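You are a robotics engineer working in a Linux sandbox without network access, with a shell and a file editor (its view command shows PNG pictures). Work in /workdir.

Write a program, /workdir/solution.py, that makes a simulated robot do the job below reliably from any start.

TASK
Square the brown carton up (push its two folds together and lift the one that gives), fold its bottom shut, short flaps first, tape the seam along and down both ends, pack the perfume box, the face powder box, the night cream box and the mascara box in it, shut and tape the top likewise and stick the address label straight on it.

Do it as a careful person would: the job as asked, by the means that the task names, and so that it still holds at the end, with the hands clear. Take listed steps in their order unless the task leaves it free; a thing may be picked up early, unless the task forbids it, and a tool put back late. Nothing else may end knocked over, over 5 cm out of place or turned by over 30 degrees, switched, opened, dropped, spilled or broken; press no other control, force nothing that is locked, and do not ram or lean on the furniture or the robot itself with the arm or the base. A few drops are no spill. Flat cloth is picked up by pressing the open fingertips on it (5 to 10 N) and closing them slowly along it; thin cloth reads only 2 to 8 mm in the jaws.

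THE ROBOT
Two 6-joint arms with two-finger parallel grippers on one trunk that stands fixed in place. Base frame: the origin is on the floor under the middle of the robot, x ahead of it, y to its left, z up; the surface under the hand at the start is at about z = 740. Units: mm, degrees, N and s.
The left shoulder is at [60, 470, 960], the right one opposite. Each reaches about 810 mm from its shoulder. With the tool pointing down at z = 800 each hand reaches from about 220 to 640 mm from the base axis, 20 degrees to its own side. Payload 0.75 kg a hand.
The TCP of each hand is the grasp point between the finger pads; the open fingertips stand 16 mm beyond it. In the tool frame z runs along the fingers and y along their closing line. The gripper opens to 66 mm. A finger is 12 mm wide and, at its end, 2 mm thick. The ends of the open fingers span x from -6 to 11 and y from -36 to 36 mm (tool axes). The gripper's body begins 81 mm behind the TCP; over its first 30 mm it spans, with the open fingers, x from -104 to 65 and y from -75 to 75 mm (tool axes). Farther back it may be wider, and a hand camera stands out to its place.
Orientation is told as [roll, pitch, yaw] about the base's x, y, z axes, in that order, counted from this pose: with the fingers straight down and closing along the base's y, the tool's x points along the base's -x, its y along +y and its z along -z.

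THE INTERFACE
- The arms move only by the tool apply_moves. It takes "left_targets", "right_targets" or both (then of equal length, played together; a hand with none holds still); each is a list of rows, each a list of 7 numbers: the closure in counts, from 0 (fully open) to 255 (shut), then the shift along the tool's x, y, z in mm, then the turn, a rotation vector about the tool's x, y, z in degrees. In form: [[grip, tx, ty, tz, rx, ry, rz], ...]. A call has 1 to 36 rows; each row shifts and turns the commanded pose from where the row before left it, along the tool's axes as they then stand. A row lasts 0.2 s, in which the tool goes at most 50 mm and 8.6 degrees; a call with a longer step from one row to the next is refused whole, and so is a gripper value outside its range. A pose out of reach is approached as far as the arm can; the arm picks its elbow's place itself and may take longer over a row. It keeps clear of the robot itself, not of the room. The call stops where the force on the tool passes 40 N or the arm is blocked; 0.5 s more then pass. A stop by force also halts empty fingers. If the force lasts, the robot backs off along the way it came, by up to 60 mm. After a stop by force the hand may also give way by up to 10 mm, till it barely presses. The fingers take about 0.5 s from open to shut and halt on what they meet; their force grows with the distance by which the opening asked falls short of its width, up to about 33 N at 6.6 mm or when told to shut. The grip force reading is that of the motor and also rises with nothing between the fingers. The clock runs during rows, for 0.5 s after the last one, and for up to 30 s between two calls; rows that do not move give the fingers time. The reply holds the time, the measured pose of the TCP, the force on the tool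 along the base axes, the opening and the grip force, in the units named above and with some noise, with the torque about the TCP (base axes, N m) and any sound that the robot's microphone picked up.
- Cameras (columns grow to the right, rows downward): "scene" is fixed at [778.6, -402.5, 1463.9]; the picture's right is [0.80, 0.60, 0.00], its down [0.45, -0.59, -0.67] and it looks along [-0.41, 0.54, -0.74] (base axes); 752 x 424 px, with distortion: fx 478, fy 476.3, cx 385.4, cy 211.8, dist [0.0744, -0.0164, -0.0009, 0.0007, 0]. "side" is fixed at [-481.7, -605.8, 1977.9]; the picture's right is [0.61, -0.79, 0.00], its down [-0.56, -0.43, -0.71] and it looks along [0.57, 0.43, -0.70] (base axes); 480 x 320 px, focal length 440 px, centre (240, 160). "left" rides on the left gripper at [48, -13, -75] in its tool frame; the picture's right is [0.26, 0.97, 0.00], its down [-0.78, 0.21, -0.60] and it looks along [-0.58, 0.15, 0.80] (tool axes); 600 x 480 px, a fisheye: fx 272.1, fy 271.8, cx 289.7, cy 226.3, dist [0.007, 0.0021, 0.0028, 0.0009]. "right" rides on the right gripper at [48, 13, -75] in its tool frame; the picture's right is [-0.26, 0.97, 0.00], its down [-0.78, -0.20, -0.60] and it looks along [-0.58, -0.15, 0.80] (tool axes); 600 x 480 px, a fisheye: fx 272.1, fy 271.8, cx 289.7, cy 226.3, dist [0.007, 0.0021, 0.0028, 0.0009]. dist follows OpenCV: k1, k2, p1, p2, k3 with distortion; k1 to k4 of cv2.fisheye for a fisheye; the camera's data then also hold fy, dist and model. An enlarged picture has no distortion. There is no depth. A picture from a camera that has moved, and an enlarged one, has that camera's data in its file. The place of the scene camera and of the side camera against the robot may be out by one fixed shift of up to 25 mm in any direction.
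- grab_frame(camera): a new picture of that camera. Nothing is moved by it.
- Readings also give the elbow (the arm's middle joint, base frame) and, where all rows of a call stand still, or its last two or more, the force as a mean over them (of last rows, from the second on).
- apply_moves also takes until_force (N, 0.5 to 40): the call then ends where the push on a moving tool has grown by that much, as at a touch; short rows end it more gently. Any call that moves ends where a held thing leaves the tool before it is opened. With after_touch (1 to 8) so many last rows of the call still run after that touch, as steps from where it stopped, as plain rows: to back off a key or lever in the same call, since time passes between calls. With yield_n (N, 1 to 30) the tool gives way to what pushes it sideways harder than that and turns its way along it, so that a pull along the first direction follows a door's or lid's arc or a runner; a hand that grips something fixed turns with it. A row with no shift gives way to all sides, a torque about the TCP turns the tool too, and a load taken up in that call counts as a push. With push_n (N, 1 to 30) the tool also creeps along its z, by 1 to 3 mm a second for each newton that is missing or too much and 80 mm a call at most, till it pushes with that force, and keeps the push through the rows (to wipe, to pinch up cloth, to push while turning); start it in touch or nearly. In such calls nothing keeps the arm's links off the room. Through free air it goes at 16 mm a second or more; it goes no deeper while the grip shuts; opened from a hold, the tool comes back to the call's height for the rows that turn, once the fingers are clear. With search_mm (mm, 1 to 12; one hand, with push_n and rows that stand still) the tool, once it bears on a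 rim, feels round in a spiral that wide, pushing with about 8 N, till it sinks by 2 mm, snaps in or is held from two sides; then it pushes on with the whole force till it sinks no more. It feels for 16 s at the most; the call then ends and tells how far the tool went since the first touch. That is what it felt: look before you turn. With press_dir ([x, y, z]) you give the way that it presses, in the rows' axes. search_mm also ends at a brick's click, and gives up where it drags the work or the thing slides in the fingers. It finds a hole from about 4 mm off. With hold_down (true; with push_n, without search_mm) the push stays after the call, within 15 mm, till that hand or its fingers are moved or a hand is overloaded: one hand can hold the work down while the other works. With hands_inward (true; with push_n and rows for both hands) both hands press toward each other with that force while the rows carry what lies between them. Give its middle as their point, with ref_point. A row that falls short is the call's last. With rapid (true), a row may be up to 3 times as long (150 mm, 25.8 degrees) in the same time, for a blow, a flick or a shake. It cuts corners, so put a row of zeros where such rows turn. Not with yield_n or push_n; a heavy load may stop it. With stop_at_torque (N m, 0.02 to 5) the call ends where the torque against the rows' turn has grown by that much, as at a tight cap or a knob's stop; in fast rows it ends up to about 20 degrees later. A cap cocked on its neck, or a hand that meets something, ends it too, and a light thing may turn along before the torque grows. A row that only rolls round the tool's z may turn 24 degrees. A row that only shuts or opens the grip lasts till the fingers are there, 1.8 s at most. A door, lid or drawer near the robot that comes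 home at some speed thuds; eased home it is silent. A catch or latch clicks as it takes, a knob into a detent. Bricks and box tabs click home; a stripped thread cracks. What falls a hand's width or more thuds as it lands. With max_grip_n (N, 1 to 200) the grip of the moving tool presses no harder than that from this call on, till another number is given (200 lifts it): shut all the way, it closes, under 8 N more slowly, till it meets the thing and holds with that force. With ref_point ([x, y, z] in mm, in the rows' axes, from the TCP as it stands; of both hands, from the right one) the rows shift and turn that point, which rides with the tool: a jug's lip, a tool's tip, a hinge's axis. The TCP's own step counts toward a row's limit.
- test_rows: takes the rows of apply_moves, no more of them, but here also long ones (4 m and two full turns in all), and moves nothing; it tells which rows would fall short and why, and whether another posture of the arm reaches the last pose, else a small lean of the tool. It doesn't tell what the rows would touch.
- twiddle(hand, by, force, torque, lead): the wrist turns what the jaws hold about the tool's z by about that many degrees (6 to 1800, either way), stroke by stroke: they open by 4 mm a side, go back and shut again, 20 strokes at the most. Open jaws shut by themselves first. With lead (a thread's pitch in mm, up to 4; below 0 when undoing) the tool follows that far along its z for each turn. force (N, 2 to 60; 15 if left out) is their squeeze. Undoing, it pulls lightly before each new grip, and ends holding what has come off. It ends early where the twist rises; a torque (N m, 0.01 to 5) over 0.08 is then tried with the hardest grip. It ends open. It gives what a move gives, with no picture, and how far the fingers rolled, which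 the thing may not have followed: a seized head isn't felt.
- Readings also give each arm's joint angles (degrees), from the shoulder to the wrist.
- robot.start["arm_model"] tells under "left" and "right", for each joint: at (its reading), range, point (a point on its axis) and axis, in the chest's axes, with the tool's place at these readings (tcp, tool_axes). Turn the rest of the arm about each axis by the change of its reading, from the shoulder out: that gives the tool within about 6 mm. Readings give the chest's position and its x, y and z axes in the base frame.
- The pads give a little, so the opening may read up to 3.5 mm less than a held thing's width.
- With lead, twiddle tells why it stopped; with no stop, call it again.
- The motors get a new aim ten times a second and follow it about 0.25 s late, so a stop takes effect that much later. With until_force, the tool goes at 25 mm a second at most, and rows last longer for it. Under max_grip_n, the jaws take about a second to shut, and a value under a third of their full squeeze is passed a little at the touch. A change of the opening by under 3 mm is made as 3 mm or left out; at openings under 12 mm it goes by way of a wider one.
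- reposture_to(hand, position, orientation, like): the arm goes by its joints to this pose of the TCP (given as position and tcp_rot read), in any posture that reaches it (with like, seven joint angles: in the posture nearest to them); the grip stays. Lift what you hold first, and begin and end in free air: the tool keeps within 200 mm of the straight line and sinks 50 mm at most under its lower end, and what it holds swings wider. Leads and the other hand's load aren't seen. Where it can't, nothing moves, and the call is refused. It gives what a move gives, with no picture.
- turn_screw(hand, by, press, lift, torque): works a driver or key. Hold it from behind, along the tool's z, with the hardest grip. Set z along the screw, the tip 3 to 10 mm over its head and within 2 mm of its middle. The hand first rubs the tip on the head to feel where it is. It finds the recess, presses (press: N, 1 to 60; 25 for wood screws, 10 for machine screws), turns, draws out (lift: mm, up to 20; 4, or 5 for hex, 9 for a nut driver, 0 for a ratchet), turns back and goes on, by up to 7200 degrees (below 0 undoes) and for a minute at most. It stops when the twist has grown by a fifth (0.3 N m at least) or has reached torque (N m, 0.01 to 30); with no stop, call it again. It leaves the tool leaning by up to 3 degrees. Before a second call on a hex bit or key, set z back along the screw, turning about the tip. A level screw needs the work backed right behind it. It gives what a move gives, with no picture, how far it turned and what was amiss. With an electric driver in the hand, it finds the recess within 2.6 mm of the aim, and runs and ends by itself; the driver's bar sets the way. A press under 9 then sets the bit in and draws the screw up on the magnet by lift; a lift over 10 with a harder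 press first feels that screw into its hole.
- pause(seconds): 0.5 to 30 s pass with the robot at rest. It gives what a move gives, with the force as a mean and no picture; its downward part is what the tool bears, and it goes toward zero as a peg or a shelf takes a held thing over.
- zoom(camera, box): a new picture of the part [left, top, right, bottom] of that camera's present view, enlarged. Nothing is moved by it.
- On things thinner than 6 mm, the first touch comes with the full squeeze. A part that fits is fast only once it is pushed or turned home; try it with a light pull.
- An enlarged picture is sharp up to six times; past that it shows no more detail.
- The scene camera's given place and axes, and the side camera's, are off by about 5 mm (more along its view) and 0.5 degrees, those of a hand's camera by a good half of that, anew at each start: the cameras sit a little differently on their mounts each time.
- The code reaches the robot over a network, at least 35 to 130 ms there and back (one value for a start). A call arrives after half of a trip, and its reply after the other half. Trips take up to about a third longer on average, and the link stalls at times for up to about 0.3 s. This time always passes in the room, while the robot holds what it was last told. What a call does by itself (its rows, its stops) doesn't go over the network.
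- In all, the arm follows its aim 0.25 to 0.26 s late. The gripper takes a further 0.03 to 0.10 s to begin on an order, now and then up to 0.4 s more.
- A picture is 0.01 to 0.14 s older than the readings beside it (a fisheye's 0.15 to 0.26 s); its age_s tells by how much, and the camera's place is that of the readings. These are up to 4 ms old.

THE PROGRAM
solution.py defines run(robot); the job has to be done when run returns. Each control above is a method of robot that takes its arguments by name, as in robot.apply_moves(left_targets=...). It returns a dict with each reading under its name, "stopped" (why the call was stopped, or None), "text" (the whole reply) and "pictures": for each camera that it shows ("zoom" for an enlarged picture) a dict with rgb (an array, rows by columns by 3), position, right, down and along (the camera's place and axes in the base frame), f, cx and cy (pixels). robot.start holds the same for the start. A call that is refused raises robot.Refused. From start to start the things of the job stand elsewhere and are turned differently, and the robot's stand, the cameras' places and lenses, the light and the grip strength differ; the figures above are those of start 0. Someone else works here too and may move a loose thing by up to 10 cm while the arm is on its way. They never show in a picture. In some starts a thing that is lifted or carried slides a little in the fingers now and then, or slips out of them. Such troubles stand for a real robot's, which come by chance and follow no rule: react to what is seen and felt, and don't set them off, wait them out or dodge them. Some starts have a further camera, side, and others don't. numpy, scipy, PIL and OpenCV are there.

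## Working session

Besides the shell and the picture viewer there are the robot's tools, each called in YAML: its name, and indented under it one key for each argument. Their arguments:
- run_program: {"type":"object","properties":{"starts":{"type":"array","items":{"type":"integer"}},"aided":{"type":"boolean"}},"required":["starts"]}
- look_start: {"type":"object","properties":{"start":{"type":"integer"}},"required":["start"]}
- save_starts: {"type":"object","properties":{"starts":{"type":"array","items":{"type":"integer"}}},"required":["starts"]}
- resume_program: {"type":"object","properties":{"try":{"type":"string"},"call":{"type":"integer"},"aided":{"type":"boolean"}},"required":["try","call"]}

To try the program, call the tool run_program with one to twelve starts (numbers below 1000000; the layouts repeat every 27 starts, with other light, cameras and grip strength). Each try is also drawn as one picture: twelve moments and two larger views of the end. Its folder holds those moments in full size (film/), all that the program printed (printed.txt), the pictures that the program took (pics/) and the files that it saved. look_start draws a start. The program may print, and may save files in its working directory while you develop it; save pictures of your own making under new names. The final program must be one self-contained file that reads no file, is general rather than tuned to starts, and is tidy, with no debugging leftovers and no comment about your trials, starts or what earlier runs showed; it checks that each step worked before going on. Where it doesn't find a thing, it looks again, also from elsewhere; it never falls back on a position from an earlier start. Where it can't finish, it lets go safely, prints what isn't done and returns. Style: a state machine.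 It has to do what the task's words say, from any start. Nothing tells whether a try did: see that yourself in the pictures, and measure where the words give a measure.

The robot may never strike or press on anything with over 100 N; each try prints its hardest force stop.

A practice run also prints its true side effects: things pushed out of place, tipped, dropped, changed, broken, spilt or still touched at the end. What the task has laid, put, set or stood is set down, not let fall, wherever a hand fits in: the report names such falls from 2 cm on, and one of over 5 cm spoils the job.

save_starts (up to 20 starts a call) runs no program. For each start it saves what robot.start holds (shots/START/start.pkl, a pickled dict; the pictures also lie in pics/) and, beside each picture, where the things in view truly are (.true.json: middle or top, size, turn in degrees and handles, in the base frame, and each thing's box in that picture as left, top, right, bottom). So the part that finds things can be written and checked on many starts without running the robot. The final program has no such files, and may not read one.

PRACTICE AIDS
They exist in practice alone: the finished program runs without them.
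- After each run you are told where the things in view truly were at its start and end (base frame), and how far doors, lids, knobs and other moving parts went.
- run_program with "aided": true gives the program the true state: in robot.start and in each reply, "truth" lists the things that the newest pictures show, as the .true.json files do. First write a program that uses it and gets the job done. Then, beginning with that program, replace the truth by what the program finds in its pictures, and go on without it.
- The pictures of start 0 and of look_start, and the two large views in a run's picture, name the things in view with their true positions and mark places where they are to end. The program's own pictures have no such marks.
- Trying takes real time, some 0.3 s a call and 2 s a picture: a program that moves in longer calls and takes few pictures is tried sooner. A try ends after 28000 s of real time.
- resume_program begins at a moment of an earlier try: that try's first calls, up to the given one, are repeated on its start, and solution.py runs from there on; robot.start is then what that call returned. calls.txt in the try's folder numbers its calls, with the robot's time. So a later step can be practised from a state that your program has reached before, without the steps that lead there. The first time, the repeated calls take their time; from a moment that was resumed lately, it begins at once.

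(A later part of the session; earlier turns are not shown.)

```bash
cd /workdir; ls; ls dev; wc -l dev/core.py dev/p_*.py dev/harness.py; cat dev/p_5ways.py
```

```text
__pycache__
dev
pics
runs
shots
solution.py
start0
v
c2.py
cal1.py
cal2.py
cal3.py
calib.py
core.py
core_old.py
dbg.py
geo.py
harness.py
last.sh
layouts.py
lib0.py
m.py
mj.sh
mk.sh
mock.py
mockjob.py
off.py
offjob.py
ol.py
ov.py
p_1cam.py
p_2room.py
p_3see.py
p_4scout.py
p_5ways.py
p_5yplan.py
p_6job.py
pack1.py
pr.sh
std.txt
stubs.py
study1.py
t.py
zs.sh
  403 dev/core.py
   62 dev/p_1cam.py
  183 dev/p_2room.py
  218 dev/p_3see.py
  270 dev/p_4scout.py
  202 dev/p_5ways.py
  134 dev/p_5yplan.py
  421 dev/p_6job.py
  124 dev/harness.py
 2017 total


# ---------------------------------------------------------------- the hands' ways

TIP, CORNER = vec(4, 0, 16), vec(-1, 0, 16)      # of the fingertips, in the tool's frame
OPEN, SHUT = 0, 255
RIGHT, FAR, LEFT, NEAR = range(4)
ON_FLAPS, ON_BOTTOM = 116.0, 47.4      # height of the carton's middle as it stands on the one or the other
LID = LONG_HINGE + CARD      # from the middle up to the face of the shut flaps


def leaning(azimuth, lean):
    """The direction downward that leans so far toward an azimuth."""
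    return rot(azimuth * EZ) @ vec(sind(lean), 0, -cosd(lean))


def touch(point, z, x=-EZ, tip=TIP):
    """The tool with its fingertip at a point and its fingers along z."""
    return Pose(point, tool_axes(z, x)) @ Pose(-vec(tip))


def stepped(keys, n):
    """Rows of numbers that go from key to key, in n steps each."""
    return [vec(a) + (vec(b) - vec(a)) * (i + 1) / n for a, b in zip(keys, keys[1:]) for i in range(n)]


def box_grip(name, lean, turn=0.0, shift=0.0):
    """The tool's pose on a box, in the frame of its foot; the fingers lean toward its x."""
    hand = Pose((shift, 0, BOXES[name][1][2] / 2 + 4), rot(-lean * EY) @ TOOL_DOWN) @ Pose((-4, 0, -10))
    return Pose(R=rot(turn * EZ)) @ hand


def box_turns(name):
    """The turns after which a box looks the same."""
    length, width, _ = BOXES[name][1]
    return range(0, 360, 90 if length == width else 180)


def bearing(arm, point):
    """The direction from the arm's shoulder to a point."""
    return np.degrees(np.arctan2(point[1] - arm.points[1][1], point[0] - arm.points[1][0]))


def from_above(pose, height=60.0):
    return [pose.shifted(height * EZ), pose]


def head_on(pose, *backs):
    return [pose.back(d) for d in backs] + [pose]


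def dragging(arm, start, end, offset, lean):
    """A fingertip on the flat carton, this far off its middle at half way, as that goes from one place to another."""
    middle = lying((start + end) / 2, TABLE + 10)
    spot = middle.p + offset
    n = int(max(np.linalg.norm((end - start)[:2]) / 12, abs(end[2] - start[2]) / 6)) + 1
    return [touch(lying(x, TABLE + 10) @ (middle.inv() @ spot), leaning(bearing(arm, spot), lean))
            for x in [start] + stepped([start, end], n)]


FOLD_JAWS = 12.0      # with one finger on the table, the other then meets the right fold at its hinge
FOLD_TIPS = vec(CORNER, (4, FOLD_JAWS / 2 + 2, 16))
SQUARING = [(2, 16, 0, 23, 35), (8, 16, 0, 23, 35), (16, 14, 0, 23, 35), (30, 10, 0, 27, 35), (45, 6, 0, 38, 36),
            (60, 4, 1, 40, 39), (75, 3, 3, 40, 42), (90, 2, 5, 42, 44), (104, 2, 7, 45, 46)]
"""Shear, push along and down, lean of the left and of the right hand."""
OVERBENDING = [(104, 2, 7, 0), (120, 1, 7, 0), (137, 0, 6, 0), (137, 0, 6, 0), (118, 0, 2, 0), (100, 0, 0, 10), (90, 0, 0, 40)]
"""Shear, push along and down, and how far the finger is off the carton."""


def squaring(key, rests=(4.3, 9.2), folds=(170, -170)):
    """Both hands at the flat carton, as the right one lifts its fold; they began at these heights and places."""
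    shear, _, _, lean_left, lean_right = key
    lifted = (rot(-shear * EX) - rot(-2 * EX)) @ vec(0, -WIDTH, 0)
    return (touch((0, folds[0], rests[0] + 10 * (sind(lean_left) - sind(23))), leaning(-90, lean_left), -EZ, FOLD_TIPS[0]),
            touch((0, folds[1], rests[1]) + lifted, leaning(90, lean_right), -EX, FOLD_TIPS[1]))


def overbending(key, fold=170):
    """The left hand on the upper wall of the lying carton, whose left fold is at this place."""
    shear, _, _, off = key
    return touch((0, fold - 150 - WIDTH * cosd(shear), 8 + WIDTH * sind(shear) + off), leaning(-90, 32), tip=vec(10, 0, 16))


def round_the_top(fold=170):
    """The left hand from its fold to above the upper wall."""
    below = [touch((0, fold + y, z), leaning(-90, 45), tip=CORNER) for y, z in ((12, 16), (52, 100), (60, 170))]
    return below + [overbending((104, 0, 0, 25), fold)]


def flap_frame(which, angle):
    """An upper flap in the carton's frame: x along its hinge, y inward, z from the hinge to the free edge."""
    turn = rot(90 * which * EZ)
    return Pose(turn @ vec(0, -(WIDTH, LENGTH)[which % 2] / 2, (LONG_HINGE, SHORT_HINGE)[which % 2]), turn @ rot(-angle * EX))


def flap_grip(which, angle, along=-70.0, lean=50.0, reach=50.0):
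    """The tool's pose with a long flap between its fingers."""
    return flap_frame(which, angle) @ Pose((along, -1.7, reach), tool_axes(leaning(0, lean), -EZ))


def on_flap(which, angle, along, reach, off):
    """A point off an upper flap's outer face."""
    return flap_frame(which, angle) @ vec(along, -CARD - off, reach)


def into_flap(which, angle, newtons):
    return newtons * flap_frame(which, angle).R[:, 1]


FOLDING = [(22, 5.5), (45, 4.5), (68, 3.5), (90, 2.5), (104, 2.5), (92, 1.5)]      # a short flap's angle and the push it takes


def held_wall(shear):
    """From the middle of the sheared carton to where it would be if it were square, its right wall staying put."""
    return Pose(WIDTH / 2 * (EY - vec(cosd(shear), sind(shear), 0)))


def lifting_grip(angle=0.0):
    """The right hand on the flap by which it stands the carton up."""
    return flap_grip(RIGHT, angle, -35, 45, 56)


def on_far_flap(angle, off=0.0, back=0.0):
    """The left hand, open along the seam, with its far finger on the far flap; it may be moved back along the seam."""
    point = on_flap(FAR, angle, 15, 52, off)
    return touch(point - (back + 33 + 2 * sind(min(angle, 90))) * EX, leaning(-90, 8), -EY)


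def on_near_flap(angle, off=0.0):
    point = on_flap(NEAR, angle, -15, np.interp(angle, (50, 90), (52, 43)), off + 3.5)
    return touch(point, leaning(0, 50))


def on_left_flap(angle, off=0.0):
    point = on_flap(LEFT, angle, 10, 52, off + 2)
    return touch(point, leaning(-115, 38))


def straddling(angle=90.0):
    """The right hand, open, as it pushes the right flap down and lands with a finger on each long flap."""
    point = on_flap(RIGHT, angle, 62, 50, 0)
    return touch(point + 20 * EY, leaning(54, 42))


def beside_seam():
    """The right hand, open, on the right flap and out of the gun's way."""
    return touch((15, -61, LID), leaning(90, 55))


def tongs(arm, off=0.0, lean=0.0):
    """A hand, open, with both fingertips on a long wall of the carton that stands on its flaps."""
    return touch((-45, arm.side * (WIDTH / 2 + CARD + off), 25), leaning(-90 * arm.side, 90 - lean))


GUN_GRIP = Pose((47, 0, -11), TOOL_DOWN)      # in the gun's frame
ROLLER, ROLLER_RADIUS, ROLL_RIM = vec(234.2, -32.8, 0), 12.5, vec(120, 80.5, -26)
ENDS = LENGTH / 2 + CARD + ROLLER_RADIUS      # the roller's middle as it runs on an end wall
TOP = LID + ROLLER_RADIUS      # and on the shut flaps


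def gun_at(s, z, tilt):
    """The gun in the carton's frame, its roller above the seam's line and its handle raised by the tilt."""
    return Pose((s, 0, z), np.stack([-vec(cosd(tilt), 0, sind(tilt)), vec(-sind(tilt), 0, cosd(tilt)), EY], 1)) @ Pose(-ROLLER)


def gun_rising(gun, slide):
    """The gun as it is rolled up over the rim of its tape, which keeps its weight off the fingers."""
    return [(gun @ Pose().turned(-55 * t * EX, ROLL_RIM)).shifted(-slide * t * EY) for t in np.linspace(0, 1, 14)]


def gun_aloft(gun):
    """The gun upright and nose down, above the place where it lay."""
    hand = lying(place_of(gun)) @ gun_at(0, 0, 50) @ GUN_GRIP
    return Pose((*np.minimum((gun @ GUN_GRIP.p)[:2], (420, 400)), TABLE + 280), hand.R) @ GUN_GRIP.inv()


TAPING = [(-ENDS - 20, LID - 54, 80), (-ENDS, LID - 54, 80), (-ENDS, LID + 20, 80), (-55, TOP, 78), (15, TOP, 60),
          (98, TOP, 28), (ENDS, LID, 25), (ENDS, LID - 50, 25), (ENDS, LID - 40, 60), (ENDS + 35, LID - 30, 60)]
"""The roller's place along the seam and its height, and the gun's tilt."""


def tipping(share):
    """The carton's middle, from where it stood on its flaps to where it lies on its far end."""
    return Pose((0, 0, np.interp(share, (0, 0.25, 0.75, 1), (ON_FLAPS, 160, 160, LENGTH / 2 + CARD))),
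                rot(np.interp(share, (0.15, 0.85), (0, 90)) * EY))


def righting(share):
    """The middle of the carton, now with its open end up, from where it lay on one end to where it stands."""
    return Pose((0, 0, np.interp(share, (0, 0.2, 0.6, 0.8, 1), (LENGTH / 2 + CARD, 130, 125, 75, ON_BOTTOM + 2))),
                rot(np.interp(share, (0.15, 0.85), (-90, 0)) * EY))


def righting_grip(angle=0.0):
    """The left hand on the flap by which it sets the carton on its bottom."""
    return flap_grip(LEFT, angle, -35, 35, 52)


def spreading(angle):
    """The right hand, shut, inside the right flap."""
    point = on_flap(RIGHT, angle, 0, 52, -CARD - 3)
    return touch(point, leaning(15, 42))
```

```bash
cd /workdir; cat dev/p_6job.py
```

```text
# ---------------------------------------------------------------- the job

BACK_TO = {"square": "drag"}      # where to take up the job again after a state has failed


class Job:
    """The state machine: each state does one step, checks it and names the next state."""

    def __init__(self, robot):
        self.rig = Rig(robot)
        self.left, self.right = self.rig.arms
        self.room = Room(self.rig)
        self.scout = Scout(self.rig, self.room)
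        self.state = "survey"
        self.troubles, self.strokes = Counter(), 0
        self.holding = dict.fromkeys(self.rig.arms)

    def advance(self):
        state = self.state
        try:
            self.state = getattr(self, state)()
        except Trouble as why:
            print("%s: %s" % (state, why))
            self.troubles[state] += 1
            if self.troubles[state] > 3: raise  # DEV
            self.state = BACK_TO.get(state, state)
            self.back_off()

    def back_off(self):
        """After a step that failed, get both hands free and off the work."""
        for arm in self.rig.arms:
            name = self.holding[arm]
            if name in BOXES:
                self.note_box(name, lying((*arm.pose.p[:2], 0)))
            self.holding[arm], self.room.carried[arm] = None, np.zeros((0, 4))
            if arm.pose.p[2] < TABLE + 260:
                if arm.grip > 200:
                    self.rig.set_grip({arm: opening(arm.width + 14)})
                self.rig.move(arm, arm.pose.back(35), arm.pose.back(35).shifted(40 * EZ), step=15)

    def take_up(self, arm, name, hand, height):
        """Lift the thing that the hand has gripped at this pose."""
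        thing = self.room.blocks.pop(name)
        self.holding[arm] = name
        self.room.carried[arm] = placed(hand.inv(), thinned(balls_of(getattr(thing, "blocks", [thing])), 18))
        self.rig.move(arm, hand.shifted(height * EZ), step=15)

    def let_go(self, arm, width, *ways):
        self.rig.set_grip({arm: opening(width)})
        self.holding[arm], self.room.carried[arm] = None, np.zeros((0, 4))
        self.rig.move(arm, *ways, step=15)

    # ---- finding out where things are

    def survey(self):
        self.room.blocks.update(things=Block(Pose((700, 0, TABLE)), (1000, 3000, 200)),
                                poster=Block(Pose((880, 0, 900)), (400, 3000, 400)), wall=wall_beyond(620))
        round_carton, beside = self.scout.survey()
        self.flat, shares = calibrate(self.rig.arms, round_carton)
        print("flat", self.flat, shares.min())  # DEV
        for arm in self.rig.arms:
            arm.q_goal = arm.q + arm.offset
            if sum(s.arm is arm and share > 0.6 for s, share in zip(round_carton, shares)) < 6:
                raise Trouble("the pictures of the flat carton do not agree")
        self.sights = round_carton + beside
        for s in self.sights:
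            s.place()
        return "find_things"

    def find_things(self):
        sights, blocks = self.sights, self.room.blocks
        edge, end = table_ends(sights)
        area = vec(edge + 8, end - 1080), vec(520, 1070)

        def sure(name, found, least):
            print(name, found[0], round(found[1], 2))  # DEV
            if found[1] < least:
                raise Trouble("the %s is not to be seen" % name)
            return found[0]

        self.gun = lying(sure("tape gun", find_gun(sights, area), 0.3), GUN_Z)
        self.label = sure("label", find_label(sights, area), 0.25)
        known = {"carton": flat_carton(lying(self.flat)), "gun": gun_blocks(self.gun),
                 "feeder": [feeder_block(self.label), Block(lying(self.label, LABEL_Z), LABEL + 4)]}
        self.boxes = {}
        for name in BOXES:
            self.boxes[name] = lying(sure(name, find_box(name, sights, sum(known.values(), []), area), 0.5))
            known[name] = [box_block(name, place_of(self.boxes[name]))]
        del blocks["things"], blocks["poster"]
        blocks.update(clutter=Clutter(sights, sum(known.values(), []), edge, end), gun=Group(known["gun"]),
                      feeder=Group(known["feeder"]), wall=wall_beyond(end))
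        self.plan = Plan(self.rig, self.room, edge, self.flat, self.gun)
        blocks.update({name: known[name][0] for name in BOXES}, carton=Group(known["carton"]))
        self.sights = []
        return "clear"

    def note_box(self, name, foot):
        self.boxes[name] = foot
        self.room.blocks[name] = box_block(name, place_of(foot), foot.p[2])

    def search_box(self, name):
        """Look for a box round where it was last seen, then all over the table."""
        blocks, last = self.room.blocks, self.boxes[name].p
        others = [box_block(n, place_of(self.boxes[n])) for n in self.boxes if n != name]
        others += blocks["gun"].blocks + blocks["feeder"].blocks
        blocks[name] = Block(Pose(last), (260, 260, 100))
        sights = []
        for targets in ([last], [(x, y, TABLE) for y in (-220, 50, 300, 500) for x in (400, 560)]):
            for target in targets:
                arm = self.left if target[1] > 30 else self.right
                sights += self.scout.look_round([arm], target, ((10, 150), (35, 100), (35, -150)), 280)
            corner, extent = (last[:2] - 170, (340, 340)) if len(targets) == 1 else ((self.plan.edge, -400), (480, 1080))
            place, share = find_box(name, sights, others + blocks["carton"].blocks, (vec(corner), vec(extent)))
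            print("   search", name, place, share)  # DEV
            if share > 0.5:
                return self.note_box(name, lying(place))
        raise Trouble("the %s is not to be seen" % name)

    def measure_carton(self, sights, shape, guess, spread):
        """Fit the carton's shape to the pictures, and keep clear of it from now on."""
        x, share, error = fit(sights, shape, guess, spread, "card", (16, 10, 6, 3))
        print("   carton", x, round(share, 2), error)  # DEV
        if share < 0.75:
            x, share, error = fit(sights, shape, search_carton(sights, shape, guess), spread, "card", (16, 10, 6, 3))
            print("   carton searched", x, round(share, 2), error)  # DEV
        if share < 0.6 or error[:3].max() > 3:
            raise Trouble("the carton is not as it should be")
        self.room.blocks["carton"] = Group(shape(x))
        return x

    # ---- handling the boxes

    def take_box(self, arm, name, grips):
        """Pick a box up with the best of these grips; returns that one's number."""
        for _ in range(3):
            foot = self.boxes[name]
            rank = self.room.enter(arm, [head_on(foot @ grip, 90) for grip in grips], OPEN, (name, "table", "carton"))
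            place, share, _ = fit_box(name, [self.scout.shot(arm)], place_of(foot), foot.p[2])
            print("   box", name, place - place_of(foot), round(share, 2))  # DEV
            if share > 0.45:
                break
            self.search_box(name)
        else:
            raise Trouble("the %s does not stay in sight" % name)
        self.note_box(name, lying(place, foot.p[2]))
        hand = self.boxes[name] @ grips[rank]
        self.rig.settle({arm: hand.back(38)})
        self.rig.move(arm, hand, step=10)
        self.rig.set_grip({arm: SHUT}, 12)
        self.check_held(arm, name)
        self.take_up(arm, name, hand, 50)
        return rank

    def check_held(self, arm, name):
        if not -6 < arm.width - BOXES[name][1][1] < 3:
            raise Trouble("the %s is not in the %s hand" % (name, arm.name))

    def set_box(self, arm, name, foot, grip, height=45.0):
        """Set the held box down with its foot at this pose."""
        hand = foot @ grip
        self.room.enter(arm, [from_above(hand, height)], None)
        self.check_held(arm, name)
        self.boxes[name] = foot
        self.rig.settle({arm: hand.shifted(10 * EZ)}, 2.0)
        self.rig.move(arm, hand.shifted(-EZ), step=4)
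        self.let_go(arm, BOXES[name][1][1] + 14, hand.back(25), hand.back(25).shifted(height * EZ))
        self.note_box(name, foot)

    def relay_place(self, name, lean):
        """Where on the flat carton the right hand can set a box so that the left one reaches it."""
        feet = [Pose(lying(self.flat) @ vec(x, y, 11), rot(90 * EZ)) for x in (-70, 0, 70) for y in range(-125, 126, 25)]
        return max(feet, key=lambda foot: min(self.right.slack(foot @ box_grip(name, lean)),
                                              self.left.slack(foot @ box_grip(name, 30, 180))))

    def clear(self):
        """Take a box that is in the way, or out of the left hand's reach, toward a place where it can wait."""
        for name in sorted(BOXES, key=lambda n: -self.boxes[n].p[1]):
            foot = self.boxes[name]
            if foot.p[2] == TABLE and min(self.plan.waiting_room(name, place_of(foot))) > 3:
                continue
            reach = max(self.left.slack(foot @ box_grip(name, 42, turn)) for turn in box_turns(name))
            arm = self.left if reach > 20 else self.right
            facing = bearing(arm, foot.p) - place_of(foot)[2]
            ways = list(product((0, 15, 30, 42), sorted(box_turns(name), key=lambda turn: abs(wrap(turn - facing)))))
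            if arm is self.right:
                ways = [(lean, turn) for lean, turn in ways if arm.slack(self.relay_place(name, lean) @ box_grip(name, lean)) > 15]
            self.scout.park(self.right if arm is self.left else self.left)
            lean, _ = ways[self.take_box(arm, name, [box_grip(name, *way) for way in ways])]
            goal = lying(self.plan.waiting_place(name, lean)) if arm is self.left else self.relay_place(name, lean)
            self.set_box(arm, name, goal, box_grip(name, lean))
            return "clear"
        return "drag"

    # ---- squaring the carton up

    def drag(self):
        """Slide the flat carton to where there is room to square it."""
        sights = self.scout.look_round(self.rig.arms, (*self.flat[:2], TABLE), [(25, 110)], 320)
        place = max((find_flat(s) for s in sights), key=lambda found: found[2])[0]
        self.flat = self.measure_carton(sights, lambda x: flat_carton(lying(x)), turn_to_slit(sights, place), (10, 10, 5))
        stops = self.plan.drag_stops(self.flat)
        self.strokes += 1
        if np.abs((stops[-1] - stops[0]) * (1, 1, 3)).max() < 3 + self.strokes:
            self.strokes = 0
            return "square"
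        if self.strokes > 12:
            raise Trouble("the flat carton does not follow the fingers")
        goal = next((stop for stop in stops[1:] if np.abs((stop - self.flat) * (1, 1, 3)).max() > 18), stops[-1])
        self.stroke(self.flat, self.flat + (goal - self.flat) / (int(abs(goal[2] - self.flat[2]) / 60) + 1))
        return "drag"

    def stroke(self, start, end):
        """Press two fingertips on the flat carton and move it; a single one can only shift it."""
        rig, tracks = self.rig, {}
        offsets = {self.left: vec(-26, 97, 0), self.right: -100 * rot(bearing(self.right, (start + end) / 2) * EZ) @ EX}
        slack = {arm: min(map(arm.slack, dragging(arm, start, end, offsets[arm], 13))) for arm in rig.arms}
        if min(slack.values()) < 10:
            offsets, end = {max(slack, key=slack.get): np.zeros(3)}, vec(*self.plan.square[:2], start[2])
        for arm, offset in offsets.items():
            options = [dragging(arm, start, end, offset, lean) for lean in (13, 3)]
            tracks[arm] = options[self.room.enter(arm, [from_above(t[0], 40) + t[1:] for t in options], SHUT)]
        rig.move_all({arm: [track[0].shifted(4 * EZ)] for arm, track in tracks.items()}, 12)
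        rig.play({arm: track[:1] * 3 + track[1:] + track[-1:] for arm, track in tracks.items()},
                 pushes={arm: [(-newtons * EZ, TIP) for newtons in (2, 4, 5)]
                         + [(5 * (unit(b.p - a.p) - EZ), TIP) for a, b in zip(track, track[1:])]
                         for arm, track in tracks.items()})
        print("   stroke", start, end, *[(arm.pose.p - track[-1].p, arm.force) for arm, track in tracks.items()])  # DEV
        self.flat, self.room.blocks["carton"] = end, Group(flat_carton(lying(end)))
        rig.move_all({arm: [track[-1].shifted(d * EZ) for d in (4, 40)] for arm, track in tracks.items()}, 15)

    def square(self):
        """Push the carton's folds together and lift the right one, till its walls have been past square."""
        rig, frame, left, right = self.rig, lying(self.flat), self.left, self.right
        tips = dict(zip(rig.arms, FOLD_TIPS))
        harder = 1.3 if self.troubles["square"] else 1.0

        def hands(key=SQUARING[0], **where):
            return {arm: frame @ pose for arm, pose in zip(rig.arms, squaring(key, **where))}

        def tips_at(axis):
            return vec([(frame.inv() @ arm.pose @ tips[arm])[axis] for arm in rig.arms])

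        def press(keys, least=0.0, **where):
            forces = {left: [(0, -max(harder * key[1], least), -3) for key in keys],
                      right: [(0, harder * key[1], -key[2]) for key in keys]}
            rig.play({arm: [hands(key, **where)[arm] for key in keys] for arm in rig.arms},
                     pushes={arm: [(frame.R @ force, tips[arm]) for force in forces[arm]] for arm in rig.arms})

        slack, outside = (2, 0, *SQUARING[0][2:]), hands(folds=(177, -176))
        for arm, width in ((left, 0), (right, FOLD_JAWS)):
            self.room.enter(arm, [from_above(outside[arm]) + [hands(key)[arm] for key in SQUARING]], opening(width))
        rig.settle({arm: pose.shifted(14 * EZ) for arm, pose in outside.items()}, 1.5)
        rig.play({arm: sample(arm.goal, [pose] * 3, 4) for arm, pose in outside.items()},
                 pushes={arm: (-6 * EZ, tips[arm]) for arm in rig.arms})
        where = dict(rests=tips_at(2), folds=tips_at(1)[1] + vec(342, 0))
        if np.any(where["rests"] > (8, 13)):
            raise Trouble("a finger has landed on the carton")
        for newtons in (3, 5, 7, 9, 11, 13):
            rig.move(left, hands(**where)[left], step=2, push=(frame.R @ (0, -newtons, -3), CORNER))
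            if np.ptp(tips_at(1)) < 345:
                break
        press(stepped([slack, SQUARING[0]], 8), newtons + 1, **where)
        print("   met", newtons, where, tips_at(1), tips_at(2))  # DEV
        if np.ptp(tips_at(1)) < 330:
            raise Trouble("a finger has slipped off its fold")
        where["folds"] = tips_at(1)
        press(stepped(SQUARING[:3], 6) + SQUARING[2:3], **where)
        print("   16", np.hypot(np.ptp(tips_at(1)), np.ptp(tips_at(2))) - np.ptp(where["folds"]), tips_at(2))  # DEV
        press(stepped(SQUARING[2:4], 6) + SQUARING[3:4], **where)
        closer = np.ptp(where["folds"]) - np.hypot(np.ptp(tips_at(1)), np.ptp(tips_at(2)))
        print("   closer", closer, tips_at(2))  # DEV
        if not 5 < closer < 24:
            press(stepped([SQUARING[3], SQUARING[0], slack], 8), **where)
            raise Trouble("the carton did not give")
        press(stepped(SQUARING[3:], 5) + SQUARING[-1:], **where)
        print("   top", tips_at(1), tips_at(2)); tell()  # DEV
        self.overbend(frame, where["folds"][0])
        return "stand_up"

    def overbend(self, frame, fold):
        """Let the left hand take the carton over from above and press it far past square, so that it springs back to it."""
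        rig, left, right = self.rig, self.left, self.right

        def press(keys):
            rig.play({left: [frame @ overbending(key, fold) for key in keys]},
                     pushes={left: [(frame.R @ (0, along, -down), TIP) for _, along, down, _ in keys]})

        rig.move(left, *[frame @ pose for pose in round_the_top(fold)], step=15)
        press(stepped([(104, 0, 0, 25), (104, 0, 0, 0), OVERBENDING[0]], 4))
        tell("L on")  # DEV
        rig.move(right, right.goal.back(15), right.goal.back(60), step=10)
        tell("R off")  # DEV
        press(stepped(OVERBENDING[:4], 5))
        print("   over", frame.inv() @ left.pose @ vec(10, 0, 16)); tell()  # DEV
        press(stepped(OVERBENDING[3:], 5))
        self.room.blocks["carton"] = Group(flat_carton(frame, 86))

    def stand_up(self):
        """Take the carton by its upper bottom flap and stand it on its top flaps."""
        rig, right = self.rig, self.right
        sights = self.scout.look_round(rig.arms, lying(self.flat) @ vec(0, 70, 70), [(30, 110), (50, 170, 30)], 320)
        x = self.measure_carton(sights, lambda x: carton_blocks(lying_middle(lying(x), x[3]), x[3], (x[4], 0, 0, 0)),
                                (*self.flat, 85, 0), (12, 12, 6, 15, 3))
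        self.flat, shear = x[:3], x[3]
        if shear < 75:
            raise Trouble("the carton has not stayed square")
        middle, grip = lying_middle(lying(x), shear), held_wall(shear) @ lifting_grip(x[4])
        hand = middle @ grip
        before = hand.shifted(45 * middle.R[:, 2])
        self.room.enter(right, [from_above(before, 50) + [hand, hand.shifted(130 * EZ)]], opening(36), ("carton", "table", "deck"))
        rig.settle({right: before})
        rig.move(right, hand, step=10)
        rig.set_grip({right: SHUT})
        self.check_flap(right)
        self.take_up(right, "carton", hand, 130)
        tell('hanging')  # DEV
        self.carton = lying(self.plan.station, TABLE + ON_FLAPS)
        stood = self.carton @ grip
        self.room.enter(right, [from_above(stood, 90)], None)
        self.check_flap(right)
        tell('hanging')  # DEV
        rig.move(right, stood, step=8)
        tell('stood')  # DEV
        self.let_go(right, 24, stood.shifted(50 * EZ))
        self.room.blocks["carton"] = Group(carton_blocks(self.carton))
        self.shear, self.flaps = shear, np.zeros(4)
        return "fold_short_flaps"

    @staticmethod
    def check_flap(arm):
        print("   flap", arm.width)  # DEV
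        if not 0.8 < arm.width < 7:
            raise Trouble("the flap is not in the %s hand" % arm.name)

    # ---- shutting the carton

    @property
    def upright(self):
        return self.carton.p[2] < TABLE + 80

    def see_carton(self, arms, views=((30, 110), (55, 170, 30)), spread=12):
        """Measure where the standing carton is, and how its upper flaps stand."""
        z, down = self.carton.p[2], [90 * self.upright] * 4
        sights = self.scout.look_round(arms, self.carton.p + 30 * EZ, views, 330)
        x = self.measure_carton(sights, lambda x: carton_blocks(lying(x, z), x[3], x[4:], down),
                                (*place_of(self.carton), self.shear, *self.flaps), (10, 10, 5, 3, *[spread] * 4))
        self.carton, self.shear, self.flaps = lying(x, z), x[3], x[4:]
        check_carton(self)  # DEV

    def press(self, rows):
        """Play rows of a pose and a push of the fingertips, both in the carton's frame."""
        self.rig.play({arm: [self.carton @ pose for pose, _ in steps] for arm, steps in rows.items()},
                      pushes={arm: [(self.carton.R @ force, TIP) for _, force in steps] for arm, steps in rows.items()})

    def enter(self, arm, poses, grip):
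        """Go to the first of these poses of the carton's frame, so that the arm can follow them all."""
        self.room.enter(arm, [[self.carton @ pose for pose in poses]], grip)

    def move(self, arm, *poses, **options):
        self.rig.move(arm, *[self.carton @ pose for pose in poses], **options)

    def note_flaps(self, *angles):
        self.flaps = vec(angles)
        self.room.blocks["carton"] = Group(carton_blocks(self.carton, self.shear, angles, [90 * self.upright] * 4))

    def fold_short_flaps(self):
        """Fold both short flaps at once, then hold both down with the left hand."""
        rig, left, right = self.rig, self.left, self.right
        self.see_carton(rig.arms)
        hands = {left: (FAR, on_far_flap, OPEN), right: (NEAR, on_near_flap, SHUT)}
        keys = {}
        for arm, (which, hand, grip) in hands.items():
            start = self.flaps[which]
            self.enter(arm, from_above(hand(start, 22), 45) + [hand(a) for a in (start, 50, 105)], grip)
            self.move(arm, hand(start, 22), step=15)
            keys[arm] = [(start, 8, 0), (start, 0, 0), (start + 2, 0, 6), *[(max(a, start + 2), 0, n) for a, n in FOLDING]]
        rig.settle({arm: self.carton @ hand(self.flaps[which], 8) for arm, (which, hand, _) in hands.items()}, 1.5)
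        self.press({arm: [(hand(angle, off), into_flap(which, angle, newtons)) for angle, off, newtons in stepped(keys[arm], 4)]
                    for arm, (which, hand, _) in hands.items()})
        report(self, "short")  # DEV
        self.press({left: [(on_far_flap(92, 0, back), -vec(1, 0, down)) for back, down in stepped([(0, 1), (13, 2), (13, 4)], 5)]})
        report(self, "slid")  # DEV
        self.move(right, on_near_flap(92, 12), on_near_flap(92, 12).back(70), step=12)
        report(self, "R off")  # DEV
        self.note_flaps(self.flaps[RIGHT], 90, self.flaps[LEFT], 90)
        return "fold_long_flaps"

    def fold_long_flaps(self):
        """Fold the right flap far enough to keep the short ones down, then the left one, and hold both with the right hand."""
        rig, left, right = self.rig, self.left, self.right
        start, lean = self.flaps[RIGHT], 60 if self.upright else 50
        grips = [flap_grip(RIGHT, angle, lean=lean) for angle in (start, 38, 65)]
        self.enter(right, [grips[0].back(65)] + grips + [grips[-1].back(65)], opening(30))
        self.move(right, grips[0], step=10)
        rig.set_grip({right: SHUT})
        self.check_flap(right)
        self.move(right, *[flap_grip(RIGHT, angle, lean=lean) for angle in np.linspace(start, 38, 5)], turn=3)
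        report(self, "right 38")  # DEV
        rig.move(left, left.goal.shifted(15 * EZ), left.goal.shifted(95 * EZ), step=12)
        start = self.flaps[LEFT]
        self.note_flaps(38, 88, start, 88)
        self.enter(left, from_above(on_left_flap(start, 22), 45) + [on_left_flap(a) for a in (start, 45, 90)], SHUT)
        self.move(left, on_left_flap(start, 22), step=15)
        keys = [(start, 22, 0), (start, 0, 0), (start + 2, 0, 6), (max(start + 2, 20), 0, 6), (max(start + 2, 45), 0, 5), (70, 0, 5), (90, 0, 7)]
        self.press({left: [(on_left_flap(angle, off), into_flap(LEFT, angle, newtons)) for angle, off, newtons in stepped(keys, 5)]})
        report(self, "left 90")  # DEV
        self.move(right, *[flap_grip(RIGHT, angle, lean=lean) for angle in (52, 65, 52, 38)], turn=3)
        self.let_go(right, 18, self.carton @ grips[1].back(70))
        report(self, "R out")  # DEV
        self.note_flaps(34, 90, 90, 90)
        self.enter(right, [straddling(22).back(30)] + [straddling(a) for a in (22, 45, 70, 90)], OPEN)
        self.move(right, straddling(22), step=12)
        keys = stepped([(22, 0), (45, 1), (70, 5), (90, 12), (90, 12)], 5)
        self.press({right: [(straddling(angle), -newtons * EZ) for angle, newtons in keys]})
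        rig.move(left, left.goal.back(20), left.goal.back(70), step=15)
        report(self, "held")  # DEV
        self.shear = 90
        self.note_flaps(90, 90, 90, 90)
        return "take_gun"
```

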